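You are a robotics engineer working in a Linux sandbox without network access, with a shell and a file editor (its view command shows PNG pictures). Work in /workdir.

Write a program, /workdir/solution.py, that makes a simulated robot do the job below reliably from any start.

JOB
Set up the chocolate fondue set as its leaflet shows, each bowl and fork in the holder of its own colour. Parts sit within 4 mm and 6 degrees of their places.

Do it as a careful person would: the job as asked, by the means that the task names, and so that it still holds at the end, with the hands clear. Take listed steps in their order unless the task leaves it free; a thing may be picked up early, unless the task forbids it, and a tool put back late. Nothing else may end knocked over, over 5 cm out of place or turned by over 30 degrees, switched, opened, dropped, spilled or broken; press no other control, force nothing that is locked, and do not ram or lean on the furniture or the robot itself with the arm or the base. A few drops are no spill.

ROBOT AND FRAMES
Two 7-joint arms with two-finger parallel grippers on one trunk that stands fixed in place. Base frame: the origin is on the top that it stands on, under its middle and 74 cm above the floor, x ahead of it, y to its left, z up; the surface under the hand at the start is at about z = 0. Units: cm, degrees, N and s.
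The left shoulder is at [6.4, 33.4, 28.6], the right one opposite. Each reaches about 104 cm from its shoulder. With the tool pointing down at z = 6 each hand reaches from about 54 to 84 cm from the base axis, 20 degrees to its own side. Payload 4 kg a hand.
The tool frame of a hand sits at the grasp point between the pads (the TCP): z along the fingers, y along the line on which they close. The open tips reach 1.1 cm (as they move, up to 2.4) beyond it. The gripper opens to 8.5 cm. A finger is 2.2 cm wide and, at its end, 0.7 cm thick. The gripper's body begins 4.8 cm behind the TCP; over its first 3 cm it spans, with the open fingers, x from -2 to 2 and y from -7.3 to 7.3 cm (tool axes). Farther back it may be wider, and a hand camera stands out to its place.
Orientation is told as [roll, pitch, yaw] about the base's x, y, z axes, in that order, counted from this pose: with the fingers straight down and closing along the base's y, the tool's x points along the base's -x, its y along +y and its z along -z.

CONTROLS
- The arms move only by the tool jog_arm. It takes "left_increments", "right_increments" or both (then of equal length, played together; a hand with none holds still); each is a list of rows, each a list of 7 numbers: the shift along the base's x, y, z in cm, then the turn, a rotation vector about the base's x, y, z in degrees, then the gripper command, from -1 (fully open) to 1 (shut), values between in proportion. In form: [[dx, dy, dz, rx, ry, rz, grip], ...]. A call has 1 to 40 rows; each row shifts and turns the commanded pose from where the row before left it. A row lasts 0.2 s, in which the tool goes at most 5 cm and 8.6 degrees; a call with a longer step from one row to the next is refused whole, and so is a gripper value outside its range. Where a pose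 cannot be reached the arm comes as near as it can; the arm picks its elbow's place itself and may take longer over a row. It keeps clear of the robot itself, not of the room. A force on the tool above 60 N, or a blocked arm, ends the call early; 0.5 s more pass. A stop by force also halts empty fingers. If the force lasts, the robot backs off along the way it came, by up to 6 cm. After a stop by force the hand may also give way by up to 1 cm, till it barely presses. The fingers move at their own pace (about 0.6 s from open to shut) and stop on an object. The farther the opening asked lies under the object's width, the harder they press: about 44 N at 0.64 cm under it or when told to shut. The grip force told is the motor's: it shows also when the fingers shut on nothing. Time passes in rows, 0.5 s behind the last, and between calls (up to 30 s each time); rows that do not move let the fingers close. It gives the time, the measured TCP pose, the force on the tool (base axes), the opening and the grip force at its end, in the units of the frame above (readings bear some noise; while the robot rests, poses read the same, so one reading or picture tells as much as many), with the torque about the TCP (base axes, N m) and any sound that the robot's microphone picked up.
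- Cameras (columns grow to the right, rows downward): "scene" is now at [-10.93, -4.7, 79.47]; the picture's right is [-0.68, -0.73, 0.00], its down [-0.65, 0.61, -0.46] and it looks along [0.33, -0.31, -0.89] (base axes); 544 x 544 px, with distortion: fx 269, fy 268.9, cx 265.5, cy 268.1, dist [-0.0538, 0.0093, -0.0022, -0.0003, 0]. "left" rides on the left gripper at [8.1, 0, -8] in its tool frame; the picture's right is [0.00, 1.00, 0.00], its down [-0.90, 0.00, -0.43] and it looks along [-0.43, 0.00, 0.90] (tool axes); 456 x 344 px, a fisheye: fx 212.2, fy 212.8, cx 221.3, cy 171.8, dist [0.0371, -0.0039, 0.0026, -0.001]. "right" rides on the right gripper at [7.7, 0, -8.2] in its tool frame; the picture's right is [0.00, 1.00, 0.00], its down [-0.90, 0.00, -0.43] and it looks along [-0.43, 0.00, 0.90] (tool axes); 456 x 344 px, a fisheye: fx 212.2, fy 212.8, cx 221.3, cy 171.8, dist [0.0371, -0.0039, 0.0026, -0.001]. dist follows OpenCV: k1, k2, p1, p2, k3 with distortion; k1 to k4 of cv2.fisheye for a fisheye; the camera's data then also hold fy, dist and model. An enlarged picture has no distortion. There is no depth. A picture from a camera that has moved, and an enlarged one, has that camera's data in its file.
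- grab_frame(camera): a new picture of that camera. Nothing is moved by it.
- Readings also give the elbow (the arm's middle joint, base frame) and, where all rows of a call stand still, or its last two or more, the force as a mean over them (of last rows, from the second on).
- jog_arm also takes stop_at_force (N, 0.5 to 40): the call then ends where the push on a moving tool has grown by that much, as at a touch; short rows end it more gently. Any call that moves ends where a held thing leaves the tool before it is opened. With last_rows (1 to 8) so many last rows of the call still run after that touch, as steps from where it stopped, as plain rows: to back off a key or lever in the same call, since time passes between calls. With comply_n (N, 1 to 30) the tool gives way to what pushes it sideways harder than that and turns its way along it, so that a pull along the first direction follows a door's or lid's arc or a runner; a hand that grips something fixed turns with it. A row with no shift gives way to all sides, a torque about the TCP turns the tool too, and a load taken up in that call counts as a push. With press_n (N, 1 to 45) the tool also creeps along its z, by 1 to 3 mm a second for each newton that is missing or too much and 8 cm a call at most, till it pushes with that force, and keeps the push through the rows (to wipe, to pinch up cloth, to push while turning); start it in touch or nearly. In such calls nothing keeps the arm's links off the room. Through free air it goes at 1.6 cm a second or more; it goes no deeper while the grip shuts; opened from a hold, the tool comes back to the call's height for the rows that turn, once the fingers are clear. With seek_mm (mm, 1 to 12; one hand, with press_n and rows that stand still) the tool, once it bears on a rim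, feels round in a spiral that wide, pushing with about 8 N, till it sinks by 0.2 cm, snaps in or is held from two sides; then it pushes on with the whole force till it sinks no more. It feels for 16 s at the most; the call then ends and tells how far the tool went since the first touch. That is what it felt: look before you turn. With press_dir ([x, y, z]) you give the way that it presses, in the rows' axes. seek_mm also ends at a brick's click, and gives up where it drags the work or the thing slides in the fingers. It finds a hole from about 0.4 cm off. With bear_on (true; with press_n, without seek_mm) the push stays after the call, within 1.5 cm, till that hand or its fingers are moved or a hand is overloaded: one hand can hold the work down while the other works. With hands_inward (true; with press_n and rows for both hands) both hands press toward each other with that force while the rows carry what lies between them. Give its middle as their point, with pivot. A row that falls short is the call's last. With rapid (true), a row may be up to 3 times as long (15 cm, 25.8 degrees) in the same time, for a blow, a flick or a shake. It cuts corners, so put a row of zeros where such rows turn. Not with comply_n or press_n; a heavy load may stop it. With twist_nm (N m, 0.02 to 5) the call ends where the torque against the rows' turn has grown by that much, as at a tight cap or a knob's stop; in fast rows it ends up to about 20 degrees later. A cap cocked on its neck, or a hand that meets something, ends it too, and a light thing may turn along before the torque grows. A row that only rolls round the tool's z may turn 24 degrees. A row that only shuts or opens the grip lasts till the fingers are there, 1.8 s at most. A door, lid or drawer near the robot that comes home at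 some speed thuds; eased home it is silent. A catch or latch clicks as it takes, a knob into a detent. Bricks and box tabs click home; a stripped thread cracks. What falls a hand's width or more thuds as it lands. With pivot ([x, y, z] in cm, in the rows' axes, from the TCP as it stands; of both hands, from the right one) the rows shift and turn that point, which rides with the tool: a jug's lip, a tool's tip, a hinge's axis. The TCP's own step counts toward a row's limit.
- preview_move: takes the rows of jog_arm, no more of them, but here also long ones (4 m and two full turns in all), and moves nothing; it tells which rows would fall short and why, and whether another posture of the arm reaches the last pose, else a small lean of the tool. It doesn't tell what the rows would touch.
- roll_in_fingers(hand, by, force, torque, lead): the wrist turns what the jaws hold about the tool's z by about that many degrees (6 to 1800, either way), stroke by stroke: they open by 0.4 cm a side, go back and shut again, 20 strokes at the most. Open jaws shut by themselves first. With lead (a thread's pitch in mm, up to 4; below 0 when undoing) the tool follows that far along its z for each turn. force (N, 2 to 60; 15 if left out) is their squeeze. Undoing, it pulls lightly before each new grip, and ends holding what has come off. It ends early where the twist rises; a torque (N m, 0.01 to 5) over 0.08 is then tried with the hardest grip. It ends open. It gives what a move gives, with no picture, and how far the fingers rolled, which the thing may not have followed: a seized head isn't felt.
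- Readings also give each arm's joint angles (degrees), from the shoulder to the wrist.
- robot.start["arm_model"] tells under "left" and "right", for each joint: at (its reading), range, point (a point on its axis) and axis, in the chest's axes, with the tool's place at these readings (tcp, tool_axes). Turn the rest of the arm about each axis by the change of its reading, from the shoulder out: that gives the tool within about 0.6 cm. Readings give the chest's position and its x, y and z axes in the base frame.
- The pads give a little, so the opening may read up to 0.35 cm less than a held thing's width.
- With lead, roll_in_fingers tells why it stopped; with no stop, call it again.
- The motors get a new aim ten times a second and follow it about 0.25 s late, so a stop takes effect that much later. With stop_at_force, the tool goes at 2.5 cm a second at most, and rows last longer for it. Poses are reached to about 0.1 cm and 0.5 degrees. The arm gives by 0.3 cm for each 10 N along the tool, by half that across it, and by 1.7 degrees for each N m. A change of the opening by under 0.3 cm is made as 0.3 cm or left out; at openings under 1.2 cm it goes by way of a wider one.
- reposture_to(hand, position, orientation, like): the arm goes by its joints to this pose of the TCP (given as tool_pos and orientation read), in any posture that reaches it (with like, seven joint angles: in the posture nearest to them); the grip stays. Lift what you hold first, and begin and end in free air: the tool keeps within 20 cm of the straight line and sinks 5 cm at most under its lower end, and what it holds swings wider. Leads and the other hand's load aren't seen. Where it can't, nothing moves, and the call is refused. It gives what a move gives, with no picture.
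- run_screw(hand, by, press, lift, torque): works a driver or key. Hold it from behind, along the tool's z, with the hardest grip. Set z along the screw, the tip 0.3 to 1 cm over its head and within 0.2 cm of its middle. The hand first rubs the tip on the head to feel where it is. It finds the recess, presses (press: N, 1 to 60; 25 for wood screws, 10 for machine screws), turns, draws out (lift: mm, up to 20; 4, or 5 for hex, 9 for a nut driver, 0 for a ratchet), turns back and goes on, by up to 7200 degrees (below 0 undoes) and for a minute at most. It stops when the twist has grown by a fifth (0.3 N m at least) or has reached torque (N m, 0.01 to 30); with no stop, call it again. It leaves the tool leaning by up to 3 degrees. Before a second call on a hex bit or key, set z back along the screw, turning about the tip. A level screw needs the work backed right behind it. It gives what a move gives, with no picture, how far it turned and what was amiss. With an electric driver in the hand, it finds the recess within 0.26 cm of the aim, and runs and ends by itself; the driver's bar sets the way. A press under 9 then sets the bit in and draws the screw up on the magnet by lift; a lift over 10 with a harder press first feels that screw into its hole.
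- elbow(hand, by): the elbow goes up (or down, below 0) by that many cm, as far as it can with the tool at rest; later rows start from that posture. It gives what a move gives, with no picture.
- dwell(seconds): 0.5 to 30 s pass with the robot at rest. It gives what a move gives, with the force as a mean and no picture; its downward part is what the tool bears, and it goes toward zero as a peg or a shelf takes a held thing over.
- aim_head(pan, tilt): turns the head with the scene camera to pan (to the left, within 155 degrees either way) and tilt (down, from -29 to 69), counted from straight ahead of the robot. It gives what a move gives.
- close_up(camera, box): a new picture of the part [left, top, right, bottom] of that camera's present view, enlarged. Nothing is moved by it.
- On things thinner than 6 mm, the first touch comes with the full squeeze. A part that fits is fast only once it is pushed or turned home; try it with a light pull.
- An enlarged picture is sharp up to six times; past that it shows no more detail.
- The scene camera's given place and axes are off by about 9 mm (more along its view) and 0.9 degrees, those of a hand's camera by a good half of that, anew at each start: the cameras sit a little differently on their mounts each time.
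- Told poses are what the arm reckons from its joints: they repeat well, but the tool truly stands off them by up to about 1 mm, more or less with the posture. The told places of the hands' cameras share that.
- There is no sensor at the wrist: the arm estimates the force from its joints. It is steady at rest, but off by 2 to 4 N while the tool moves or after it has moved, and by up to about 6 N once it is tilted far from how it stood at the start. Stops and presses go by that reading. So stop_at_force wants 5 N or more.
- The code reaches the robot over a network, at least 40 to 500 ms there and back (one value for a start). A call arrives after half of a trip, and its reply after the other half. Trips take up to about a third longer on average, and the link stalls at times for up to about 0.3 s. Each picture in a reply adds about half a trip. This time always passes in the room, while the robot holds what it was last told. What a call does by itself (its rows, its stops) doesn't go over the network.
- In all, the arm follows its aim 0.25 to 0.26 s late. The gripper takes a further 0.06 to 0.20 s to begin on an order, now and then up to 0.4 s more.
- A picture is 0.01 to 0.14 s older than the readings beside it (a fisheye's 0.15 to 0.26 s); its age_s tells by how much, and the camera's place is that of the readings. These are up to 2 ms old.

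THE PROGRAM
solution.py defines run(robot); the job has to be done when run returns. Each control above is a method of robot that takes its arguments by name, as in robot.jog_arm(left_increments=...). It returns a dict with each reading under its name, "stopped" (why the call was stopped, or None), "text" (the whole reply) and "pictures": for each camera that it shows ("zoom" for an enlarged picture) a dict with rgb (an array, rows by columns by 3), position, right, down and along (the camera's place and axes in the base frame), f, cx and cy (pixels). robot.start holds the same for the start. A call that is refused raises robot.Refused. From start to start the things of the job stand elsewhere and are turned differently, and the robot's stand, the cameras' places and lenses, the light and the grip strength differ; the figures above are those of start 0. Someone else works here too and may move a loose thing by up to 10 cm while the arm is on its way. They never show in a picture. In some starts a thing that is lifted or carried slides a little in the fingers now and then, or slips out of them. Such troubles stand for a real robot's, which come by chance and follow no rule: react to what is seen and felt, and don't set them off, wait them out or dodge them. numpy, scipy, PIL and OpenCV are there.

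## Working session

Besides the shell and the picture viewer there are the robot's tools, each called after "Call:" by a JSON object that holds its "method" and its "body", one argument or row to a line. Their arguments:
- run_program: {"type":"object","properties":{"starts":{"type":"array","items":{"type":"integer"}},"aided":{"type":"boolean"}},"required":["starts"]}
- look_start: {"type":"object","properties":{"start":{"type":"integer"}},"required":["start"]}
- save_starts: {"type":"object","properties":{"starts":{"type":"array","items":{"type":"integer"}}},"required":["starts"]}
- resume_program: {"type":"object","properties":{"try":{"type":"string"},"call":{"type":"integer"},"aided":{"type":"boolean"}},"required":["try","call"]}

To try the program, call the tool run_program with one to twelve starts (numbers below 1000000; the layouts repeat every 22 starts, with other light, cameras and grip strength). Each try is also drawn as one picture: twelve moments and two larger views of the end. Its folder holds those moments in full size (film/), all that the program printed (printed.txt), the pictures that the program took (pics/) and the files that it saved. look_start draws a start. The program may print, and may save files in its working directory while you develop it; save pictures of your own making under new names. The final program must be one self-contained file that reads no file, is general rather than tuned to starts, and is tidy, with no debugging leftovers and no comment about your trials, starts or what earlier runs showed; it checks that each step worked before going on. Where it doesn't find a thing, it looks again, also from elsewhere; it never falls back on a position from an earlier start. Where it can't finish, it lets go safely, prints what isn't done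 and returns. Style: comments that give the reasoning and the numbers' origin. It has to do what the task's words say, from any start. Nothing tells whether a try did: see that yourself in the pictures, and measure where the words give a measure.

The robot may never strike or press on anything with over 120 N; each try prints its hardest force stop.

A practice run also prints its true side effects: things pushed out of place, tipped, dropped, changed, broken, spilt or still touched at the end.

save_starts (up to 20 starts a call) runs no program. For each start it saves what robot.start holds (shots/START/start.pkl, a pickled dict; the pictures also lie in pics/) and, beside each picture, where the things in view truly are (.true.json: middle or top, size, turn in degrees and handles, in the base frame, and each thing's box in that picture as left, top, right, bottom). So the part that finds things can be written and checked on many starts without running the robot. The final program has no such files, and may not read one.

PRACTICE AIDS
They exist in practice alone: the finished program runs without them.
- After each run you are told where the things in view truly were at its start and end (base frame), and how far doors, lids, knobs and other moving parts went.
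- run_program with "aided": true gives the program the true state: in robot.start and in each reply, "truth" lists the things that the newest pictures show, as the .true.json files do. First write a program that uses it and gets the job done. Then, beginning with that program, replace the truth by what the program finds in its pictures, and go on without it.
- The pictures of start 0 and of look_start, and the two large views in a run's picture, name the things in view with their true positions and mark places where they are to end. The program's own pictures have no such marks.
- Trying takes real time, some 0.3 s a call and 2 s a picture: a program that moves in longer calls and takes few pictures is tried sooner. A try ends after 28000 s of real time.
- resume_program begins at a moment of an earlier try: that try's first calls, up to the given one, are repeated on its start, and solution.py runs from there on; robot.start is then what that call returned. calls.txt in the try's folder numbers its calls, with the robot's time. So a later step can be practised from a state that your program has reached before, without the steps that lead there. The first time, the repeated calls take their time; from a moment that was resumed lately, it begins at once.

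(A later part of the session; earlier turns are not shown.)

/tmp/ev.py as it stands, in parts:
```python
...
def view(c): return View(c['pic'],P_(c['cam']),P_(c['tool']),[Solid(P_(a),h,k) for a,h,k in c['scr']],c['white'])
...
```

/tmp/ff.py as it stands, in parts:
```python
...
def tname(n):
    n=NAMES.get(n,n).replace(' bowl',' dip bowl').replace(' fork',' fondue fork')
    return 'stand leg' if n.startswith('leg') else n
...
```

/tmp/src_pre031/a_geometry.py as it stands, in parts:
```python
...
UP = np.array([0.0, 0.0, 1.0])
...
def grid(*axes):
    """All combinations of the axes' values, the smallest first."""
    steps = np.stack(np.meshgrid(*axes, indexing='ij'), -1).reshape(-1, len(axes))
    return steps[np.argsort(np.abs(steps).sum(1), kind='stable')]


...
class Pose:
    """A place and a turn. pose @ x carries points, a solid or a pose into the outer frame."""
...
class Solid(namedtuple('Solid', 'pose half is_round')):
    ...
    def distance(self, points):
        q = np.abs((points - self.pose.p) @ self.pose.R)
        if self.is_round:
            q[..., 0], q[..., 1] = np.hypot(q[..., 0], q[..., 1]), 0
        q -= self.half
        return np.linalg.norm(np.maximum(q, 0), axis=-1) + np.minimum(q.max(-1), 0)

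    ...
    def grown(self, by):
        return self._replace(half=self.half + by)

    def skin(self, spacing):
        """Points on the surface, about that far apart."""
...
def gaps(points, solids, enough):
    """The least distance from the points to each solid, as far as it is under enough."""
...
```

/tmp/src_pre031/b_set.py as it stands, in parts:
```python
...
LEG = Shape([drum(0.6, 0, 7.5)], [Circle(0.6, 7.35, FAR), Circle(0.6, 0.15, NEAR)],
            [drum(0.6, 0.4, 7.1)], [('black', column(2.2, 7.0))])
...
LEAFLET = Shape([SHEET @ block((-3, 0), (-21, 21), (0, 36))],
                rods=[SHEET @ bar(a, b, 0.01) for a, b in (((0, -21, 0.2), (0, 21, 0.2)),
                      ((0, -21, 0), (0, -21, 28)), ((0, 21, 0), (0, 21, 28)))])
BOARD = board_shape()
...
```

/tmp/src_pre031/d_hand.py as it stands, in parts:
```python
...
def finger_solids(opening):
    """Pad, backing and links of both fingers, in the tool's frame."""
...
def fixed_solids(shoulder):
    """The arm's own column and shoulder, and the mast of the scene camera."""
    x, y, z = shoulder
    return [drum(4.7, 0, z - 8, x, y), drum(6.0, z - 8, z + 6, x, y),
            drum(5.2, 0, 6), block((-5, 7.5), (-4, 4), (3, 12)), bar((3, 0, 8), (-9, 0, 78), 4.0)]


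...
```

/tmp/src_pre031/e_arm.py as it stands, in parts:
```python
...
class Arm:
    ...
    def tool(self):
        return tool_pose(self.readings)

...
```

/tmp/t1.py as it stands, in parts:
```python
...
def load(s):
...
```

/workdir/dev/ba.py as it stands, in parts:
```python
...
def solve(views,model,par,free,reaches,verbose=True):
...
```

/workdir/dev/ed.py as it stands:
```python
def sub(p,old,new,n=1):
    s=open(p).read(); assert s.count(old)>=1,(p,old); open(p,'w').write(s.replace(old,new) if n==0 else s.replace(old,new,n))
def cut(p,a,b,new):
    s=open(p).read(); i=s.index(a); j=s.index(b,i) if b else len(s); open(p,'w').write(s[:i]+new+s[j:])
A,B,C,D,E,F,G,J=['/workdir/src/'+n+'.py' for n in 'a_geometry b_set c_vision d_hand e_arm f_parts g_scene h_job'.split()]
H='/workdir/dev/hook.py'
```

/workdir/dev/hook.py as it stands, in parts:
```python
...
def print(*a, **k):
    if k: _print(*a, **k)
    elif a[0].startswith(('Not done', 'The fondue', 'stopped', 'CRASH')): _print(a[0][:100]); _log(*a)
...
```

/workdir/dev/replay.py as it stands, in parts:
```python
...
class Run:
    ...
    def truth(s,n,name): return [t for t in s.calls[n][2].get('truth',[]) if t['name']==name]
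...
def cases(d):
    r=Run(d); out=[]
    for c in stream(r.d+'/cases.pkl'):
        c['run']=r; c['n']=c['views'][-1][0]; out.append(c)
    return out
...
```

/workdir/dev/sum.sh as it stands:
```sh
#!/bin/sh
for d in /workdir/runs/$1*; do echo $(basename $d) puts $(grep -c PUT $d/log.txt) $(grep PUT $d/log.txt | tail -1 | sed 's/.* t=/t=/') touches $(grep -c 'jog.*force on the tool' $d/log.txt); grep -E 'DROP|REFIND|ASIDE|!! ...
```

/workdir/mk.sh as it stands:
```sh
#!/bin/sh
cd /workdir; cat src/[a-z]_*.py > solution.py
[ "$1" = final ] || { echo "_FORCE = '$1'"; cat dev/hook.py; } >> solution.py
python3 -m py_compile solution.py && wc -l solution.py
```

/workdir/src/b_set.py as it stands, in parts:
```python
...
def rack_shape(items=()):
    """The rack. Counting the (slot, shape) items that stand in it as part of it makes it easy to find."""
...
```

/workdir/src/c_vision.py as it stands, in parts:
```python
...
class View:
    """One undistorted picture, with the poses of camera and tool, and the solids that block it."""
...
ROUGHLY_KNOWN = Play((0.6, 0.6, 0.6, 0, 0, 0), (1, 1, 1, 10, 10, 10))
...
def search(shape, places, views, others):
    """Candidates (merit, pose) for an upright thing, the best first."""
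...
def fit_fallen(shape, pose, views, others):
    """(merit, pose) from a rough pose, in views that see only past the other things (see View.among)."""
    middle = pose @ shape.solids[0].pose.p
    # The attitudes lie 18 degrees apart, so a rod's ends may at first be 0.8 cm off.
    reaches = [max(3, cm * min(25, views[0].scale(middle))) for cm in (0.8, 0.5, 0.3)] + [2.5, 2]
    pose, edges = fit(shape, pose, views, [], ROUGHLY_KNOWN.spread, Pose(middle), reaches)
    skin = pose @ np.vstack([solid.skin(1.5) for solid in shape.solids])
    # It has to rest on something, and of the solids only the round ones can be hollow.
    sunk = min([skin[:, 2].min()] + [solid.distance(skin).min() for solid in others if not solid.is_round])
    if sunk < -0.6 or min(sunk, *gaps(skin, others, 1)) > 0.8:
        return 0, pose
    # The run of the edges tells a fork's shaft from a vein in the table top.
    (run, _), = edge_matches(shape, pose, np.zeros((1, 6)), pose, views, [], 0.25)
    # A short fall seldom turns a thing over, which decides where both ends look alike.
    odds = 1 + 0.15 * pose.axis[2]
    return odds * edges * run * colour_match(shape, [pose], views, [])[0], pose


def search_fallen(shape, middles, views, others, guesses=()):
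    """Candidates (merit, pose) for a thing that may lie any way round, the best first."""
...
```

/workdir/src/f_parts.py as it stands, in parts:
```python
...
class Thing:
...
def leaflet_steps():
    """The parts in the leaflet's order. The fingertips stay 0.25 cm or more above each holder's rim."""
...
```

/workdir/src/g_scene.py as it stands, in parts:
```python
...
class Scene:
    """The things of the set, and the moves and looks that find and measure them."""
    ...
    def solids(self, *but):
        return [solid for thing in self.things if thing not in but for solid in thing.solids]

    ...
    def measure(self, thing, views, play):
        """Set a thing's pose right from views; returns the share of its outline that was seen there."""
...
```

```bash
cd /workdir; python3 - <<'E'
import sys;sys.path.insert(0,'dev')
from ed import *
sub(C,"""    # It has to rest on something, and of the solids only the round ones can be hollow.
    sunk = min([skin[:, 2].min()] + [solid.distance(skin).min() for solid in others if not solid.is_round])
    if sunk < -0.6 or min(sunk, *gaps(skin, others, 1)) > 0.8:
""","""    if skin[:, 2].min() < -0.6 or min(skin[:, 2].min(), *gaps(skin, others, 1)) > 0.8:    # it has to rest on something
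""")
E
cat > /tmp/mk_ds3.py <<'E'
"near-stage cases: every pair of close views taken inside find_fallen for a rod"
import sys;sys.path.insert(0,'/tmp')
from ff import *
import os
out=[]
for d in sorted(glob.glob('/workdir/runs/*')):
    b=os.path.basename(d)
    if b[:3] not in ('015','017','018','019','023','024','025','026','028','030') or not os.path.exists(d+'/cases.pkl'): continue
    log=open(d+'/log.txt').read()
    if not re.search(r'REFIND (leg|\w+ fork)',log): continue
    cs=cases(b); ends=[int(x) for x in re.findall(r'REFIND .*?#(\d+)',log)]
    for c in cs:
        if c['kind']!='find_fallen' or not(c['name'][:3]=='leg' or 'fork' in c['name']): continue
        r=c['run']; end=min([e for e in ends if e>=c['n']],default=None)
        if end is None: continue
        ns=[n for n in range(c['n']+1,end+1) if r.calls[n][0]=='close_up']
        T=list({tuple(x['centre']):x for n in [v[0] for v in c['views']]+ns for x in r.truth(n,tname(c['name']))}.values())
        pk=lambda v,n: dict(pic=r.calls[n][2]['pictures']['zoom'],cam=(v.camera.p,v.camera.R),tool=(v.tool.p,v.tool.R),w=[x[2]['right_grip_width'] for x in r.calls[:n+1] if 'right_grip_width' in x[2]][-1])
        pairs=[]
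        for a,b2 in zip(ns[::2],ns[1::2]):
            v,w=r.view(a),r.view(b2); M=sum(np.eye(3)-np.outer(x.camera.axis,x.camera.axis) for x in(v,w))
            tgt=np.linalg.solve(M+1e-6*np.eye(3),sum((np.eye(3)-np.outer(x.camera.axis,x.camera.axis))@x.camera.p for x in(v,w)))
            pairs.append((tgt,[pk(v,a),pk(w,b2)]))
        if not pairs or len(c['views'])>3 and sum(o['run']==b and o['name']==c['name'] for o in out)>1: continue
        out.append(dict(run=b,n=c['n'],name=c['name'],T=T,poses=c['poses'],white=c['white'],area=c['args'][0],pairs=pairs,far=[dict(pic=r.calls[n][2]['pictures']['zoom'],cam=cam,tool=tool,w=8.5) for n,scr,cam,tool in c['views']]))
pickle.dump(out,open('/tmp/rods3.pkl','wb')); print(len(out),sum(len(o['pairs']) for o in out))
E
python3 /tmp/mk_ds3.py
cat > /tmp/ev3.py <<'E'
import sys,glob,types,pickle,numpy as np,inspect
src=sys.argv[1]
exec(compile(''.join(open(f).read() for f in sorted(glob.glob(src+'/[a-z]_*.py'))),'sol','exec'))
np.set_printoptions(precision=1,suppress=True)
P_=lambda t: None if t is None else Pose(*t)
D=pickle.load(open('/tmp/rods3.pkl','rb')); fixed=fixed_solids(np.array([6.4,-33.4,28.6]))
for c in D[int(sys.argv[2])::int(sys.argv[3])]:
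    if len(sys.argv)>4 and sys.argv[4] not in c['name']: continue
    s=Scene.__new__(Scene); s.parts=leaflet_steps(); s.board,s.leaflet,s.rack=Thing('board',BOARD),Thing('leaflet',LEAFLET),Thing('rack',rack_shape())
    s.things=[s.board,s.leaflet,s.rack,*s.parts]
    for t in s.things: t.pose=P_(c['poses'].get(t.name))
    t=[t for t in s.things if t.name==c['name']][0]; h=3.75 if t.shape is LEG else 7.75; others=s.solids(t)
    mk=lambda v: View(v['pic'],P_(v['cam']),P_(v['tool']),[P_(v['tool'])@x.grown(.2) for x in finger_solids(v['w'])]+fixed,c['white'])
    places=grid(*(np.arange(*e,0.5) for e in c['area']),np.arange(0.6,18,0.8))
    if s.leaflet.pose: places = places[(s.leaflet.solids[0].distance(places) > 2.5) | (places[:, 2] < 3)]
    F=search_fallen(t.shape,places,[mk(v) for v in c['far']],others)
    def e(p): return min([np.linalg.norm(p@(h*UP)-x['centre']) for x in c['T']],default=np.nan)
    tried=[];txt=''
    for m,t.pose in F:
        if m>.07 and len(tried)<3 and all(np.linalg.norm(t.middle-q)>4 for q in tried):
            tried.append(t.middle); txt+=' | %.2f e%.1f'%(m,e(t.pose))
            pr=[p for p in c['pairs'] if np.linalg.norm((p[0]-t.middle)[:2])<4]
            if pr:
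                near=[mk(v) for v in pr[0][1]]; nearby=places[np.linalg.norm(places-t.middle,axis=1)<4]
                N=search_fallen(t.shape,nearby,near,others,*([[t.pose]] if 'fit_fallen' in globals() else []))
                if N:
                    t.pose=N[0][1]; sh=s.measure(t,near,ROUGHLY_KNOWN); txt+=' -> %.2f sh%.2f e%.1f'%(N[0][0],sh,e(t.pose))
    print(c['run'][:3],c['run'][9:],c['n'],c['name'][:8],len(c['far']),txt,flush=True)
E
export OMP_NUM_THREADS=1; (timeout 560 python3 /tmp/ev3.py src 0 2 > /tmp/n0.txt & timeout 560 python3 /tmp/ev3.py src 1 2 > /tmp/n1.txt; wait); sort -k4,4 -k1,2 /tmp/n0.txt /tmp/n1.txt
```

```text
215 259
Still running in the background as job /tmp/bash_jobs.1000/b52e6223f15a (pid 10774).
```

```bash
cat /tmp/bash_jobs.1000/b52e6223f15a/stdout | awk '{sub(/ \| 0\.[0-9]+ e[0-9.]+$/,""); sub(/ \| 0\.[0-9]+ e[0-9.]+$/,""); print}' | cut -c1-120 > /tmp/n.txt; wc -l /tmp/n.txt; grep ' leg ' /tmp/n.txt | grep -e '->' ; cat /tmp/bash_jobs.1000/b52e6223f15a/stderr | tail -3
```

```text
120 /tmp/n.txt
015 2 143 leg 1 3  | 0.55 e0.1 | 0.11 e10.0 -> 0.04 sh0.50 e10.2
015 2 179 leg 1 9  | 0.57 e0.1 -> 0.17 sh0.92 e0.1
015 2 197 leg 1 3  | 0.57 e0.1 -> 0.20 sh0.91 e0.1
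015 2 215 leg 1 3  | 0.56 e0.1 -> 0.16 sh0.92 e0.1
015 2 239 leg 1 3  | 0.56 e0.1 -> 0.20 sh0.91 e0.1
015 2 270 leg 2 3  | 0.61 e0.2 -> 0.21 sh0.95 e0.1
015 2 318 leg 3 3  | 0.51 e0.4 -> 0.22 sh0.88 e0.1
015 2 349 leg 3 3  | 0.72 e0.2 | 0.09 e18.0 -> 0.01 sh0.33 e18.1
015 7 143 leg 1 3  | 0.54 e0.2 -> 0.34 sh0.97 e0.1
015 7 422 leg 2 3  | 0.47 e0.1 -> 0.22 sh0.97 e0.1
015 7 470 leg 3 3  | 0.58 e0.0 -> 0.33 sh0.92 e0.1 | 0.20 e4.1 -> 0.33 sh0.92 e0.1
024 13 168 leg 2 3  | 0.73 e0.1 -> 0.38 sh1.00 e0.1
024 13 200 leg 2 3  | 0.71 e0.1 -> 0.31 sh0.97 e0.2
024 13 227 leg 2 3  | 0.71 e0.2 -> 0.35 sh0.99 e0.1
024 13 260 leg 2 3  | 0.72 e0.1 -> 0.36 sh0.99 e0.1
024 13 293 leg 2 3  | 0.73 e0.1 -> 0.36 sh0.99 e0.1
024 15 171 leg 2 3  | 0.57 e0.1 -> 0.32 sh0.99 e0.2
024 15 204 leg 2 3  | 0.70 e0.1 -> 0.35 sh1.00 e0.1
024 15 237 leg 2 3  | 0.72 e0.1 -> 0.34 sh0.92 e0.1
024 15 269 leg 2 3  | 0.69 e0.2 -> 0.34 sh1.00 e0.2
024 15 302 leg 2 3  | 0.69 e0.1 -> 0.33 sh0.93 e0.1
024 16 238 leg 2 3  | 0.71 e0.1 -> 0.35 sh0.99 e0.1
024 16 271 leg 2 3  | 0.72 e0.3 -> 0.38 sh0.92 e0.1
024 16 298 leg 2 3  | 0.70 e0.2 -> 0.37 sh0.96 e0.2
024 16 325 leg 2 3  | 0.71 e0.2 -> 0.38 sh0.99 e0.1
024 16 357 leg 2 3  | 0.71 e0.1 -> 0.35 sh0.93 e0.2
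024 16 384 leg 2 3  | 0.72 e0.2 -> 0.37 sh1.00 e0.1
024 19 179 leg 2 8  | 0.46 e0.1 | 0.10 e28.2 | 0.09 e21.0 -> 0.09 sh0.51 e16.5
024 19 201 leg 2 13  | 0.09 e21.0 -> 0.10 sh0.51 e16.2
025 13 112 leg 2 3  | 0.55 e0.2 -> 0.23 sh0.90 e0.2
025 13 145 leg 2 3  | 0.72 e0.2 -> 0.26 sh0.79 e0.4
025 15 115 leg 2 3  | 0.70 e0.1 -> 0.33 sh0.99 e0.1
```

```bash
grep -v ' leg ' /tmp/n.txt | grep -e '->' | sed 's/ for\?k\? / /' | awk '{k=$1 $2 $4; if (c[k]++<2) print}'; cd /workdir; cat > /tmp/ev3b.sh <<'E'
export OMP_NUM_THREADS=1
sed 's/^for c in D\[int(sys.argv\[2\])::int(sys.argv\[3\])\]:/for c in [c for c in D if c["run"]>="026"][int(sys.argv[2])::int(sys.argv[3])]:/' /tmp/ev3.py > /tmp/ev3b.py
python3 /tmp/ev3b.py src 0 2 > /tmp/n0.txt & python3 /tmp/ev3b.py src 1 2 > /tmp/n1.txt; wait
E
sh /tmp/ev3b.sh; sort -k1,2 -k3,3n /tmp/n0.txt /tmp/n1.txt | awk '{sub(/ \| 0\.[0-9]+ e[0-9.]+$/,""); sub(/ \| 0\.[0-9]+ e[0-9.]+$/,""); print}' | cut -c1-120 > /tmp/n2.txt
```

```text
015 2 773 blue 3  | 0.34 enan -> 0.18 sh0.58 enan
015 2 847 blue 6  | 0.31 enan -> 0.19 sh0.62 enan
015 7 910 blue 3  | 0.28 enan -> 0.24 sh0.67 enan
015 7 946 blue 9  | 0.30 enan -> 0.24 sh0.66 enan
018 12 326 blue 3  | 0.30 enan -> 0.22 sh0.62 enan
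018 12 349 blue 8  | 0.31 enan -> 0.23 sh0.68 enan
018 7 318 blue 3  | 0.33 enan -> 0.24 sh0.72 enan
018 7 340 blue 8  | 0.36 enan | 0.34 enan -> 0.24 sh0.71 enan
018 8 299 blue 3  | 0.35 enan -> 0.26 sh0.74 enan
018 8 322 blue 8  | 0.36 enan -> 0.28 sh0.75 enan
019 12 310 blue 3  | 0.32 enan -> 0.24 sh0.76 enan
019 12 344 blue 3  | 0.35 enan -> 0.21 sh0.65 enan
019 7 329 blue 3  | 0.25 enan -> 0.24 sh0.73 enan
019 7 364 blue 3  | 0.33 enan -> 0.27 sh0.70 enan
024 15 575 blue 3  | 0.21 enan -> 0.09 sh0.95 enan
015 2 1290 green 3  | 0.27 e0.2 -> 0.19 sh0.64 e0.1
015 7 1640 green 3  | 0.28 e0.1 -> 0.24 sh0.71 e0.1
015 7 1658 green 3  | 0.27 e0.2 -> 0.24 sh0.73 e0.1
017 10 369 green 3  | 0.30 e0.2 -> 0.22 sh0.68 e0.2
017 10 387 green 3  | 0.25 e0.2 -> 0.20 sh0.66 e0.2
018 12 1087 green 3  | 0.31 e0.1 -> 0.19 sh0.65 e0.1
018 12 1108 green 8  | 0.31 e0.1 -> 0.21 sh0.74 e0.2
018 7 1189 green 3  | 0.26 e0.1 -> 0.14 sh0.63 e0.1
018 7 1212 green 8  | 0.26 e0.1 -> 0.16 sh0.63 e0.1
018 8 1016 green 3  | 0.34 e0.0 -> 0.19 sh0.68 e0.5
019 12 589 green 3  | 0.14 e1.2 -> 0.14 sh0.59 e0.2
019 12 607 green 3  | 0.23 e0.2 -> 0.12 sh0.59 e0.2
019 7 646 green 3  | 0.26 e0.2 -> 0.16 sh0.74 e0.1
019 7 676 green 3  | 0.24 e0.1 -> 0.18 sh0.52 e0.8
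015 2 922 red 3  | 0.33 e0.2 -> 0.20 sh0.60 e0.2
015 2 989 red 3  | 0.32 e0.1 -> 0.20 sh0.61 e0.1
015 7 1249 red 3  | 0.30 e0.2 -> 0.26 sh0.71 e0.1
017 11 330 red 3  | 0.34 e0.1 -> 0.29 sh0.75 e0.1
018 12 712 red 5  | 0.29 e111.1 -> 0.00 sh0.14 e112.0
018 7 661 red 8  | 0.22 e95.3 -> 0.00 sh0.17 e94.8 | 0.21 e99.3 -> 0.00 sh0.25 e94.8
018 7 700 red 5  | 0.16 e98.7 -> 0.00 sh0.21 e98.7
018 8 594 red 3  | 0.29 e0.3 -> 0.24 sh0.74 e0.1
018 8 616 red 8  | 0.30 e0.4 -> 0.24 sh0.73 e0.1
019 12 415 red 3  | 0.34 e0.2 -> 0.18 sh0.63 e0.1
019 12 450 red 3  | 0.35 e0.2 -> 0.22 sh0.61 e0.2
019 7 463 red 3  | 0.32 e0.1 -> 0.27 sh0.72 e0.0
019 7 496 red 3  | 0.36 e0.1 -> 0.28 sh0.69 e0.1
018 7 907 yellow f 3  | 0.23 e0.1 -> 0.16 sh0.64 e0.1
018 7 929 yellow f 8  | 0.20 e0.1 -> 0.10 sh0.64 e0.1
018 8 799 yellow f 3  | 0.28 e0.1 -> 0.30 sh0.81 e0.2
018 8 820 yellow f 8  | 0.27 e0.1 -> 0.28 sh0.77 e0.2
019 12 504 yellow f 3  | 0.17 e0.2 -> 0.11 sh0.68 e0.2
019 12 536 yellow f 3  | 0.31 e0.1 -> 0.25 sh0.69 e0.1
019 7 559 yellow f 3  | 0.17 e0.1 -> 0.18 sh0.70 e0.1
019 7 592 yellow f 3  | 0.24 e0.1 -> 0.21 sh0.62 e0.1
023 23 390 yellow f 3  | 0.23 e0.1 -> 0.18 sh0.64 e0.1
023 23 425 yellow f 3  | 0.25 e0.3 -> 0.24 sh0.62 e0.1
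```

```bash
grep -e '->' /tmp/n2.txt | sed 's/ for\?k\? / /' | awk '{k=$1 $2 $4; if (c[k]++<3) print}'
```

```text
026 31 142 leg 3 3  | 0.59 e0.3 -> 0.16 sh0.91 e0.2
026 32 382 leg 2 3  | 0.19 e3.8 | 0.18 e27.2 -> 0.11 sh0.56 e24.5
028 36 319 blue 3  | 0.31 enan -> 0.25 sh0.80 enan | 0.30 enan
028 44 356 red 3  | 0.25 e0.4 -> 0.18 sh0.94 e0.1
030 24 90 leg 1 3  | 0.68 e0.2 -> 0.25 sh0.82 e0.1
030 24 204 leg 3 3  | 0.66 e0.1 -> 0.38 sh0.85 e0.3
030 24 237 leg 3 3  | 0.70 e0.2 -> 0.35 sh0.88 e0.2
030 24 884 blue 3  | 0.26 enan -> 0.20 sh0.63 enan
030 24 919 blue 3  | 0.33 enan -> 0.17 sh0.48 enan
030 24 978 blue 3  | 0.22 enan -> 0.20 sh0.66 enan
030 24 1100 red 3  | 0.30 e0.2 -> 0.17 sh0.55 e0.3
030 24 1137 red 3  | 0.34 e0.0 -> 0.22 sh0.59 e0.1
030 24 1209 red 3  | 0.34 e0.1 -> 0.19 sh0.61 e0.1
030 24 1346 yellow f 3  | 0.23 e0.2 -> 0.14 sh0.48 e0.1
030 24 1373 yellow f 3  | 0.24 e0.1 -> 0.20 sh0.57 e0.4
030 24 1407 yellow f 3  | 0.29 e0.1 -> 0.21 sh0.56 e0.1
030 24 1529 green 3  | 0.19 e0.2 -> 0.04 sh0.40 e0.1
030 24 1552 green 8  | 0.18 e0.2 -> 0.05 sh0.44 e0.1
030 27 104 leg 1 3  | 0.58 e0.3 -> 0.19 sh0.90 e0.4
030 27 191 leg 3 3  | 0.59 e0.2 -> 0.31 sh0.85 e0.2
030 27 219 leg 3 3  | 0.61 e0.1 -> 0.33 sh0.89 e0.3
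030 27 772 blue 5  | 0.14 enan -> 0.29 sh0.81 enan
030 27 858 red 3  | 0.32 e0.3 -> 0.18 sh0.56 e0.3
030 27 877 red 3  | 0.25 e0.3 -> 0.17 sh0.64 e0.1
030 27 900 red 3  | 0.28 e0.3 -> 0.17 sh0.63 e0.0
030 27 1014 yellow f 3  | 0.34 e0.1 -> 0.20 sh0.58 e0.4
030 27 1048 yellow f 3  | 0.23 e0.1 -> 0.19 sh0.65 e0.2
030 27 1075 yellow f 3  | 0.20 e0.1 -> 0.17 sh0.67 e0.2
030 27 1219 green 3  | 0.28 e0.1 -> 0.23 sh0.66 e0.2
030 27 1246 green 3  | 0.29 e0.0 -> 0.20 sh0.66 e0.1
030 27 1274 green 3  | 0.30 e0.1 -> 0.19 sh0.65 e0.1
030 33 89 leg 1 3  | 0.71 e0.2 -> 0.28 sh0.90 e0.1
030 33 123 leg 1 3  | 0.72 e0.2 -> 0.32 sh0.91 e0.1
030 33 198 leg 3 3  | 0.69 e0.2 -> 0.33 sh0.98 e0.1
030 33 654 blue 3  | 0.32 enan -> 0.18 sh0.64 enan
030 33 688 blue 3  | 0.35 enan -> 0.25 sh0.70 enan
030 33 746 red 3  | 0.29 e0.1 -> 0.21 sh0.68 e0.3
030 33 781 red 3  | 0.36 e0.1 -> 0.26 sh0.68 e0.1
030 33 835 yellow f 3  | 0.33 e0.1 -> 0.27 sh0.70 e0.1
030 33 871 yellow f 3  | 0.32 e0.1 -> 0.27 sh0.69 e0.1
030 33 923 yellow f 3  | 0.20 e0.2 -> 0.12 sh0.91 e0.1
030 33 975 green 3  | 0.22 e0.1 -> 0.07 sh0.45 e0.2
030 33 1004 green 3  | 0.10 e0.2 -> 0.06 sh0.40 e0.2
030 38 96 leg 1 3  | 0.48 e0.1 -> 0.26 sh0.92 e0.2
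030 38 123 leg 1 3  | 0.64 e0.2 -> 0.25 sh0.95 e0.1
030 38 157 leg 1 3  | 0.69 e0.2 -> 0.32 sh0.92 e0.2
030 38 764 blue 3  | 0.30 enan -> 0.21 sh0.72 enan
030 38 798 blue 3  | 0.30 enan -> 0.24 sh0.67 enan
030 38 833 blue 3  | 0.31 enan -> 0.26 sh0.75 enan
030 38 923 red 3  | 0.33 e0.4 -> 0.22 sh0.69 e0.1
030 38 956 red 3  | 0.30 e0.3 -> 0.25 sh0.71 e0.2
030 38 989 red 3  | 0.28 e0.1 -> 0.24 sh0.73 e0.1
030 38 1078 yellow f 3  | 0.21 e0.5 -> 0.18 sh0.72 e0.1
030 38 1104 yellow f 3  | 0.20 e0.0 -> 0.16 sh0.73 e0.0
030 38 1130 yellow f 3  | 0.21 e0.4 -> 0.16 sh0.61 e0.4
030 38 1220 green 3  | 0.20 e0.1 -> 0.15 sh0.72 e0.1
030 38 1238 green 3  | 0.14 e0.1 -> 0.15 sh0.67 e0.1
030 38 1256 green 3  | 0.17 e0.3 -> 0.13 sh0.68 e0.2
```

```bash
cd /workdir; awk 'length>120{print FILENAME": "FNR}' src/*.py; ./mk.sh 'leg 3|red fork|green fork'; rm -rf /tmp/src_031; cp -r src /tmp/src_031; df -h /workdir /tmp | tail -2
```

```text
1893 solution.py
/dev/vda        252G   16G   66G  20% /
/dev/vda        252G   16G   66G  20% /
```

Call:
{"method": "run_program", "body": {
  "starts": [24,27,38,42,43,55],
  "aided": true
}}

```text
start 24: the program ran to its end; ended at 1470 s after 696 calls; force stops 0; side effects: none; picture: runs/031_start24/film.png
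truly, at the start (base frame, cm): fondue board middle [28.6, -51.5, 3.8], turned 90.0 degrees; burner cup middle [33.6, -73.0, 1.1], turned 91.0 degrees; tea light middle [12.9, -62.8, 0.8], turned -6.0 degrees; stand leg middle [19.6, -31.0, 4.6], turned 90.0 degrees; stand leg middle [19.6, -26.0, 4.6], turned 90.0 degrees; stand leg middle [19.6, -21.0, 4.6], turned 90.0 degrees; pot ring middle [22.7, -81.2, 0.9], turned 90.0 degrees; fondue pot middle [8.4, -74.7, 3.3], turned -2.0 degrees; fondue pot lid middle [38.1, -84.6, 1.8], turned 56.0 degrees; green dip bowl middle [40.4, -25.9, 1.6], turned 114.0 degrees; green fondue fork middle [14.9, -28.3, 8.5], turned 90.0 degrees; yellow dip bowl middle [31.6, -23.2, 1.6], turned -61.0 degrees; yellow fondue fork middle [14.9, -23.7, 8.5], turned 90.0 degrees; red dip bowl middle [7.8, -43.1, 1.6], turned -146.0 degrees; red fondue fork middle [14.9, -19.1, 8.5], turned 90.0 degrees; blue dip bowl middle [27.1, -32.7, 1.6], turned -129.0 degrees
truly, at the end (base frame, cm): fondue board middle [28.6, -51.5, 3.8], turned 90.0 degrees; burner cup middle [28.7, -51.5, 2.7], turned 85.0 degrees; tea light middle [28.7, -51.5, 3.8], turned 89.0 degrees; stand leg middle [31.3, -47.1, 5.4], turned 59.0 degrees; stand leg middle [23.4, -51.5, 5.4], turned 39.0 degrees; stand leg middle [25.0, -16.8, 0.6], turned -41.0 degrees; pot ring middle [22.7, -81.2, 0.9], turned 90.0 degrees; fondue pot middle [8.4, -74.7, 3.3], turned -2.0 degrees; green dip bowl middle [36.3, -42.1, 3.2], turned 88.0 degrees; green fondue fork middle [25.6, -18.4, 0.8], turned 126.0 degrees; yellow dip bowl middle [21.2, -42.0, 3.2], turned -81.0 degrees; yellow fondue fork middle [26.6, -40.0, 9.3], turned 20.0 degrees; red dip bowl middle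 [36.2, -61.1, 3.2], turned -98.0 degrees; blue dip bowl middle [21.2, -61.0, 3.2], turned 148.0 degrees; peppermint stick middle [35.0, -3.2, 4.6], turned 90.0 degrees; fork stand middle [17.0, -25.9, 2.9], turned 90.0 degrees
Not done: leg 3, pot ring, pot, lid, red fork, green fork

start 27: the program ran to its end; ended at 1425 s after 692 calls; force stops 0; side effects: none; picture: runs/031_start27/film.png
truly, at the start (base frame, cm): fondue board middle [25.0, -31.5, 3.8], turned 90.0 degrees; burner cup middle [32.3, -50.2, 1.1], turned 88.0 degrees; tea light middle [23.5, -48.8, 0.8], turned 117.0 degrees; stand leg middle [17.0, -7.8, 4.6], turned 85.0 degrees; stand leg middle [17.5, -2.8, 4.6], turned 85.0 degrees; stand leg middle [17.9, 2.2, 4.6], turned 85.0 degrees; pot ring middle [20.9, -61.4, 0.9], turned 90.0 degrees; fondue pot middle [7.1, -55.1, 3.3], turned -3.0 degrees; fondue pot lid middle [39.4, -65.3, 1.8], turned 169.0 degrees; green dip bowl middle [6.7, -23.6, 1.6], turned 107.0 degrees; green fondue fork middle [12.5, -4.6, 8.5], turned 85.0 degrees; yellow dip bowl middle [41.0, -24.4, 1.6], turned -18.0 degrees; yellow fondue fork middle [13.0, 0.0, 8.5], turned 85.0 degrees; red dip bowl middle [33.2, -9.3, 1.6], turned -83.0 degrees; red fondue fork middle [13.4, 4.5, 8.5], turned 85.0 degrees; blue dip bowl middle [29.4, 1.5, 1.6], turned -136.0 degrees
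truly, at the end (base frame, cm): fondue board middle [25.0, -31.5, 3.8], turned 90.0 degrees; burner cup middle [25.0, -31.4, 2.7], turned 127.0 degrees; tea light middle [25.0, -31.4, 3.8], turned 176.0 degrees; stand leg middle [27.6, -27.0, 5.4], turned 99.0 degrees; stand leg middle [19.8, -31.5, 5.4], turned 99.0 degrees; stand leg middle [27.6, -36.0, 5.4], turned -174.0 degrees; pot ring middle [25.0, -31.5, 8.8], turned -151.0 degrees; fondue pot middle [27.5, -31.5, 12.4], turned 90.0 degrees; fondue pot lid middle [25.0, -31.5, 16.9], turned -132.0 degrees; green dip bowl middle [32.6, -22.0, 3.2], turned 75.0 degrees; green fondue fork middle [26.9, -20.6, 9.4], turned -2.0 degrees; yellow dip bowl middle [17.5, -21.9, 3.2], turned 0.0 degrees; yellow fondue fork middle [22.8, -20.1, 9.4], turned 52.0 degrees; red dip bowl middle [32.5, -40.9, 3.2], turned -133.0 degrees; red fondue fork middle [32.8, 6.4, 0.6], turned -92.0 degrees; blue dip bowl middle [17.5, -41.1, 3.2], turned 169.0 degrees
Not done: red fork

start 38: the program ran to its end; ended at 1306 s after 682 calls; force stops 0; side effects: none; picture: runs/031_start38/film.png
truly, at the start (base frame, cm): fondue board middle [25.3, -40.1, 3.8], turned 89.0 degrees; burner cup middle [3.9, -42.1, 1.1], turned -79.0 degrees; tea light middle [41.6, -47.8, 0.8], turned 160.0 degrees; stand leg middle [18.6, -19.4, 4.6], turned 81.0 degrees; stand leg middle [19.4, -14.5, 4.6], turned 81.0 degrees; stand leg middle [20.2, -9.6, 4.6], turned 81.0 degrees; pot ring middle [23.5, -71.1, 0.9], turned 98.0 degrees; fondue pot middle [10.4, -64.0, 3.3], turned 2.0 degrees; fondue pot lid middle [37.7, -70.8, 1.8], turned 91.0 degrees; green dip bowl middle [41.6, -29.3, 1.6], turned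 -170.0 degrees; green fondue fork middle [14.4, -16.0, 8.5], turned 81.0 degrees; yellow dip bowl middle [44.8, -20.3, 1.6], turned 56.0 degrees; yellow fondue fork middle [15.1, -11.5, 8.5], turned 81.0 degrees; red dip bowl middle [28.5, -16.8, 1.6], turned 163.0 degrees; red fondue fork middle [15.9, -6.9, 8.5], turned 81.0 degrees; blue dip bowl middle [36.3, -5.1, 1.6], turned 69.0 degrees
truly, at the end (base frame, cm): fondue board middle [25.3, -40.1, 3.8], turned 89.0 degrees; burner cup middle [25.4, -40.1, 2.7], turned -24.0 degrees; tea light middle [25.3, -40.1, 3.8], turned 150.0 degrees; stand leg middle [28.0, -35.6, 5.4], turned 70.0 degrees; stand leg middle [20.1, -40.0, 5.4], turned 60.0 degrees; stand leg middle [27.9, -44.6, 5.4], turned 36.0 degrees; pot ring middle [25.3, -40.1, 8.8], turned 90.0 degrees; fondue pot middle [27.9, -40.0, 12.4], turned 90.0 degrees; fondue pot lid middle [25.5, -40.0, 16.9], turned 125.0 degrees; green dip bowl middle [33.0, -30.7, 3.2], turned -163.0 degrees; green fondue fork middle [27.3, -29.0, 9.4], turned -124.0 degrees; yellow dip bowl middle [18.0, -30.5, 3.2], turned 61.0 degrees; yellow fondue fork middle [23.5, -28.5, 9.3], turned 21.0 degrees; red dip bowl middle [32.8, -49.7, 3.2], turned 93.0 degrees; red fondue fork middle [26.9, -51.0, 9.3], turned -145.0 degrees; blue dip bowl middle [17.7, -49.6, 3.2], turned 22.0 degrees
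The fondue set is set up.

start 42: the program ran to its end; ended at 1043 s after 576 calls; force stops 0; side effects: none; picture: runs/031_start42/film.png
truly, at the start (base frame, cm): fondue board middle [25.0, -41.5, 3.8], turned 90.0 degrees; burner cup middle [4.5, -46.8, 1.1], turned 36.0 degrees; tea light middle [43.5, -55.7, 0.8], turned -42.0 degrees; stand leg middle [14.5, -18.7, 4.6], turned 68.0 degrees; stand leg middle [16.4, -14.1, 4.6], turned 68.0 degrees; stand leg middle [18.3, -9.4, 4.6], turned 68.0 degrees; pot ring middle [22.7, -71.2, 0.9], turned 90.0 degrees; fondue pot middle [8.1, -66.2, 3.3], turned -2.0 degrees; fondue pot lid middle [37.9, -72.0, 1.8], turned -27.0 degrees; green dip bowl middle [29.9, -4.4, 1.6], turned -172.0 degrees; green fondue fork middle [11.1, -14.4, 8.5], turned 68.0 degrees; yellow dip bowl middle [39.5, -5.4, 1.6], turned -40.0 degrees; yellow fondue fork middle [12.9, -10.2, 8.5], turned 68.0 degrees; red dip bowl middle [45.1, -43.6, 1.6], turned 131.0 degrees; red fondue fork middle [14.6, -5.9, 8.5], turned 68.0 degrees; blue dip bowl middle [35.8, -17.2, 1.6], turned -76.0 degrees
truly, at the end (base frame, cm): fondue board middle [25.0, -41.5, 3.8], turned 90.0 degrees; burner cup middle [25.0, -41.4, 2.7], turned 146.0 degrees; tea light middle [25.0, -41.5, 3.8], turned -48.0 degrees; stand leg middle [27.6, -37.0, 5.4], turned 42.0 degrees; stand leg middle [19.8, -41.5, 5.4], turned 42.0 degrees; stand leg middle [27.6, -46.0, 5.4], turned -7.0 degrees; pot ring middle [25.1, -41.5, 8.8], turned 91.0 degrees; fondue pot middle [27.5, -41.5, 12.4], turned 90.0 degrees; fondue pot lid middle [25.0, -41.4, 16.9], turned 8.0 degrees; green dip bowl middle [32.6, -32.0, 3.2], turned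 -102.0 degrees; green fondue fork middle [26.8, -30.5, 9.4], turned 144.0 degrees; yellow dip bowl middle [17.6, -32.0, 3.2], turned 32.0 degrees; yellow fondue fork middle [23.1, -29.9, 9.3], turned 1.0 degrees; red dip bowl middle [32.6, -51.0, 3.2], turned 122.0 degrees; red fondue fork middle [27.3, -52.6, 9.3], turned -85.0 degrees; blue dip bowl middle [17.4, -51.0, 3.2], turned -140.0 degrees
The fondue set is set up.

start 43: the program ran to its end; ended at 1127 s after 572 calls; force stops 0; side effects: none; picture: runs/031_start43/film.png
truly, at the start (base frame, cm): fondue board middle [25.3, -40.5, 3.8], turned 90.0 degrees; burner cup middle [17.2, -59.0, 1.1], turned -162.0 degrees; tea light middle [42.2, -39.3, 0.8], turned 72.0 degrees; stand leg middle [13.9, -21.3, 4.6], turned 89.0 degrees; stand leg middle [14.1, -16.3, 4.6], turned 89.0 degrees; stand leg middle [14.2, -11.3, 4.6], turned 89.0 degrees; pot ring middle [21.6, -72.3, 0.9], turned 90.0 degrees; fondue pot middle [6.6, -52.7, 3.3], turned 0.0 degrees; fondue pot lid middle [36.0, -67.5, 1.8], turned 82.0 degrees; green dip bowl middle [41.4, -16.9, 1.6], turned -101.0 degrees; green fondue fork middle [9.3, -18.5, 8.5], turned 89.0 degrees; yellow dip bowl middle [25.3, -19.7, 1.6], turned -11.0 degrees; yellow fondue fork middle [9.4, -13.9, 8.5], turned 89.0 degrees; red dip bowl middle [22.5, -4.7, 1.6], turned -43.0 degrees; red fondue fork middle [9.5, -9.3, 8.5], turned 89.0 degrees; blue dip bowl middle [35.7, -3.3, 1.6], turned 76.0 degrees
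truly, at the end (base frame, cm): fondue board middle [25.3, -40.5, 3.8], turned 90.0 degrees; burner cup middle [25.3, -40.5, 2.7], turned -95.0 degrees; tea light middle [25.3, -40.5, 3.8], turned 47.0 degrees; stand leg middle [27.9, -36.0, 5.4], turned 71.0 degrees; stand leg middle [20.1, -40.5, 5.4], turned 51.0 degrees; stand leg middle [27.9, -45.0, 5.4], turned 28.0 degrees; pot ring middle [25.3, -40.5, 8.8], turned 90.0 degrees; fondue pot middle [27.8, -40.5, 12.4], turned 90.0 degrees; fondue pot lid middle [25.3, -40.5, 16.9], turned 114.0 degrees; green dip bowl middle [32.8, -31.0, 3.2], turned -121.0 degrees; green fondue fork middle [27.1, -29.2, 9.4], turned 38.0 degrees; yellow dip bowl middle [17.8, -31.0, 3.2], turned -31.0 degrees; yellow fondue fork middle [23.6, -29.7, 9.3], turned 23.0 degrees; red dip bowl middle [32.8, -50.0, 3.2], turned -103.0 degrees; red fondue fork middle [26.8, -51.8, 9.3], turned 98.0 degrees; blue dip bowl middle [17.8, -50.1, 3.2], turned 25.0 degrees
The fondue set is set up.

start 55: the program ran to its end; ended at 1122 s after 597 calls; force stops 0; side effects: none; picture: runs/031_start55/film.png
truly, at the start (base frame, cm): fondue board middle [28.3, -40.3, 3.8], turned 10.0 degrees; burner cup middle [20.6, -58.2, 1.1], turned -28.0 degrees; tea light middle [33.0, -58.7, 0.8], turned -88.0 degrees; stand leg middle [17.8, -20.4, 4.6], turned 87.0 degrees; stand leg middle [18.1, -15.4, 4.6], turned 87.0 degrees; stand leg middle [18.3, -10.4, 4.6], turned 87.0 degrees; pot ring middle [22.6, -71.0, 0.9], turned 90.0 degrees; fondue pot middle [4.3, -72.4, 3.3], turned -61.0 degrees; fondue pot lid middle [37.7, -73.2, 1.8], turned 85.0 degrees; green dip bowl middle [32.6, -13.0, 1.6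], turned 178.0 degrees; green fondue fork middle [13.2, -17.4, 8.5], turned 87.0 degrees; yellow dip bowl middle [33.4, -22.7, 1.6], turned -87.0 degrees; yellow fondue fork middle [13.5, -12.8, 8.5], turned 87.0 degrees; red dip bowl middle [6.6, -44.5, 1.6], turned 81.0 degrees; red fondue fork middle [13.7, -8.2, 8.5], turned 87.0 degrees; blue dip bowl middle [26.1, -3.0, 1.6], turned -83.0 degrees
truly, at the end (base frame, cm): fondue board middle [28.3, -40.3, 3.8], turned 10.0 degrees; burner cup middle [28.3, -40.3, 2.7], turned 14.0 degrees; tea light middle [28.3, -40.3, 3.8], turned -59.0 degrees; stand leg middle [33.2, -42.2, 5.4], turned 57.0 degrees; stand leg middle [27.4, -35.2, 5.4], turned 67.0 degrees; stand leg middle [24.3, -43.7, 5.4], turned -88.0 degrees; pot ring middle [28.4, -40.3, 8.8], turned 130.0 degrees; fondue pot middle [28.8, -42.6, 12.4], turned 10.0 degrees; fondue pot lid middle [28.4, -40.3, 16.9], turned 112.0 degrees; green dip bowl middle [39.0, -46.2, 3.2], turned 93.0 degrees; green fondue fork middle [40.0, -40.2, 9.3], turned 116.0 degrees; yellow dip bowl middle [36.4, -31.3, 3.2], turned 114.0 degrees; yellow fondue fork middle [39.1, -37.0, 9.3], turned 5.0 degrees; red dip bowl middle [20.2, -49.4, 3.2], turned 93.0 degrees; red fondue fork middle [17.9, -43.7, 9.3], turned 139.0 degrees; blue dip bowl middle [17.7, -34.5, 3.2], turned -14.0 degrees
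The fondue set is set up.
```

```bash
cd /workdir; dev/sum.sh 031_start24 140 | grep -v ASIDE | awk '{k=$0; gsub(/[-0-9.#]+/,"",k); if (c[k]++<3) print}'; dev/sum.sh 031_start27 140 | grep -E "start|red fork" | awk '{k=$0; gsub(/[-0-9.#]+/,"",k); if (c[k]++<3) print}';  for s in 38 42 43 55; do dev/sum.sh 031_start$s 140 | grep -E 'start|!!|False'; done
```

```text
031_start24 puts 10 t=1195 touches 14
   [leg 3 #113]  DROP
   [leg 3 #113]  !! Setback in travel : FORCED the held thing left the tool
   [leg 3 #113]  REFIND leg 3 True #143 [ 22.58 -19.8 0.62] tilt 89.8 [([31.3, -47.1, 5.4], 0), ([23.4, -51.5, 5.4], 0), ([25.0, -16.9, 0.6], 90)] cpu 15.8
   [leg 3 #143]  !! Setback in take : there is no room to take it
   [leg 3 #143]  REFIND leg 3 True #162 [ 27.46 -14.06 0.57] tilt 90.0 [([31.3, -47.1, 5.4], 0), ([23.4, -51.5, 5.4], 0), ([25.0, -16.9, 0.6], 90)] cpu 11.2
   [leg 3 #162]  !! Setback in take : there is no room to take it
   [leg 3 #162]  REFIND leg 3 True #185 [ 27.44 -14.11 0.57] tilt 90.0 [([31.3, -47.1, 5.4], 0), ([23.4, -51.5, 5.4], 0), ([25.0, -16.9, 0.6], 90)] cpu 13.4
   [leg 3 #185]  !! Setback in take : there is no room to take it
   [leg 3 #239]  !! GAVE UP leg 3 t=548
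   [red fork #353]  DROP
   [red fork #353]  !! Setback in travel : FORCED the held thing left the tool
   [red fork #353]  REFIND red fork True #383 [ 23.12 -26.64 0.6 ] tilt 90.0 [([30.7, -27.7, 0.6], 90)] cpu 6.4
   [red fork #383]  !! Setback in hover : it cannot be set in as it is held
   [red fork #383]  REFIND red fork True #416 [ 18.23 -70.24 0.6 ] tilt 90.0 [([25.9, -70.3, 0.6], 90)] cpu 6.6
   [red fork #416]  !! Setback in hover : it cannot be set in as it is held
   [red fork #416]  REFIND red fork True #450 [ 18.12 -70.38 0.6 ] tilt 90.0 [([25.8, -70.3, 0.6], 90)] cpu 6.3
   [red fork #450]  !! Setback in hover : it cannot be set in as it is held
   [red fork #483]  !! Setback in take : it is not where it was
   [red fork #510]  !! Setback in take : the fingers did not close on it
   [red fork #538]  !! Setback in take : there is no room to take it
   [red fork #538]  !! GAVE UP red fork t=1154
   [green fork #574]  DROP
   [green fork #574]  !! Setback in travel : FORCED the held thing left the tool
   [green fork #574]  REFIND green fork True #603 [ 19.39 -22.94 1.2 ] tilt 92.4 [([25.6, -18.4, 0.8], 92)] cpu 5.7
   [green fork #603]  !! Setback in take : there is no room to take it
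   [green fork #603]  REFIND green fork True #621 [ 19.39 -22.97 1.2 ] tilt 92.4 [([25.6, -18.4, 0.8], 92)] cpu 5.5
   [green fork #621]  !! Setback in take : there is no room to take it
   [green fork #621]  REFIND green fork True #639 [ 19.43 -22.98 1.25] tilt 92.6 [([25.6, -18.4, 0.8], 92)] cpu 4.9
   [green fork #639]  !! Setback in take : there is no room to take it
   [green fork #639]  REFIND green fork True #657 [ 19.4 -22.94 1.16] tilt 92.3 [([25.6, -18.4, 0.8], 92)] cpu 5.5
   [green fork #657]  REFIND green fork True #675 [ 19.49 -23.1 -0.21] tilt 88.1 [([25.6, -18.4, 0.8], 92)] cpu 5.4
   [green fork #693]  !! GAVE UP green fork t=1470
031_start27 puts 15 t=1424 touches 19
   [red fork #389]  DROP
   [red fork #389]  !! Setback in travel : FORCED the held thing left the tool
   [red fork #389]  REFIND red fork True #421 [25.07 6.57 0.6 ] tilt 90.0 [([32.8, 6.4, 0.6], 90)] cpu 6.5
   [red fork #421]  !! Setback in take : there is no room to take it
   [red fork #421]  REFIND red fork True #440 [25.07 6.55 0.6 ] tilt 90.0 [([32.8, 6.4, 0.6], 90)] cpu 6.1
   [red fork #440]  !! Setback in take : there is no room to take it
   [red fork #440]  REFIND red fork True #458 [25.01 6.72 0.25] tilt 89.3 [([32.8, 6.4, 0.6], 90)] cpu 5.8
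   [red fork #458]  !! Setback in take : there is no room to take it
   [red fork #458]  REFIND red fork True #476 [25.02 6.71 0.27] tilt 89.4 [([32.8, 6.4, 0.6], 90)] cpu 6.1
   [red fork #476]  REFIND red fork True #494 [25.05 6.58 0.6 ] tilt 90.0 [([32.8, 6.4, 0.6], 90)] cpu 6.1
   [red fork #513]  !! GAVE UP red fork t=1047
031_start38 puts 16 t=1306 touches 24
   [leg 3 #120]  !! Setback in travel : FORCED the held thing left the tool
   [red fork #341]  !! Setback in travel : FORCED the held thing left the tool
   [red fork #371]  !! Setback in hover : it cannot be set in as it is held
   [red fork #404]  !! Setback in hover : it cannot be set in as it is held
   [red fork #437]  !! Setback in hover : it cannot be set in as it is held
   [green fork #519]  !! Setback in travel : FORCED the held thing left the tool
   [green fork #548]  !! Setback in hover : it cannot be set in as it is held
   [green fork #586]  !! Setback in hover : it cannot be set in as it is held
   [green fork #619]  !! Setback in hover : it cannot be set in as it is held
031_start42 puts 16 t=1043 touches 21
   [leg 3 #122]  !! Setback in travel : FORCED the held thing left the tool
   [red fork #344]  !! Setback in travel : FORCED the held thing left the tool
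   [red fork #374]  !! Setback in take : there is no room to take it
   [red fork #402]  !! Setback in hover : it cannot be set in as it is held
   [green fork #486]  !! Setback in travel : FORCED the held thing left the tool
   [green fork #515]  !! Setback in hover : it cannot be set in as it is held
031_start43 puts 16 t=1126 touches 19
   [leg 3 #116]  !! Setback in travel : FORCED the held thing left the tool
   [green bowl #254]  !! Setback in take : it is not where it was
   [red fork #368]  !! Setback in travel : FORCED the held thing left the tool
   [red fork #399]  !! Setback in hover : it cannot be set in as it is held
   [green fork #482]  !! Setback in travel : FORCED the held thing left the tool
   [green fork #511]  !! Setback in hover : it cannot be set in as it is held
031_start55 puts 16 t=1121 touches 16
   [leg 3 #113]  !! Setback in travel : FORCED the held thing left the tool
   [leg 3 #142]  !! Setback in put : it is not seen in the fingers
   [yellow bowl #255]  !! Setback in travel : stopped in row 6 (right hand): the held thing left the tool; the commanded pose is now the measured one
   [red fork #392]  !! Setback in travel : FORCED the held thing left the tool
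   [red fork #422]  !! Setback in hover : it cannot be set in as it is held
   [green fork #507]  !! Setback in travel : FORCED the held thing left the tool
   [green fork #536]  !! Setback in hover : it cannot be set in as it is held
```

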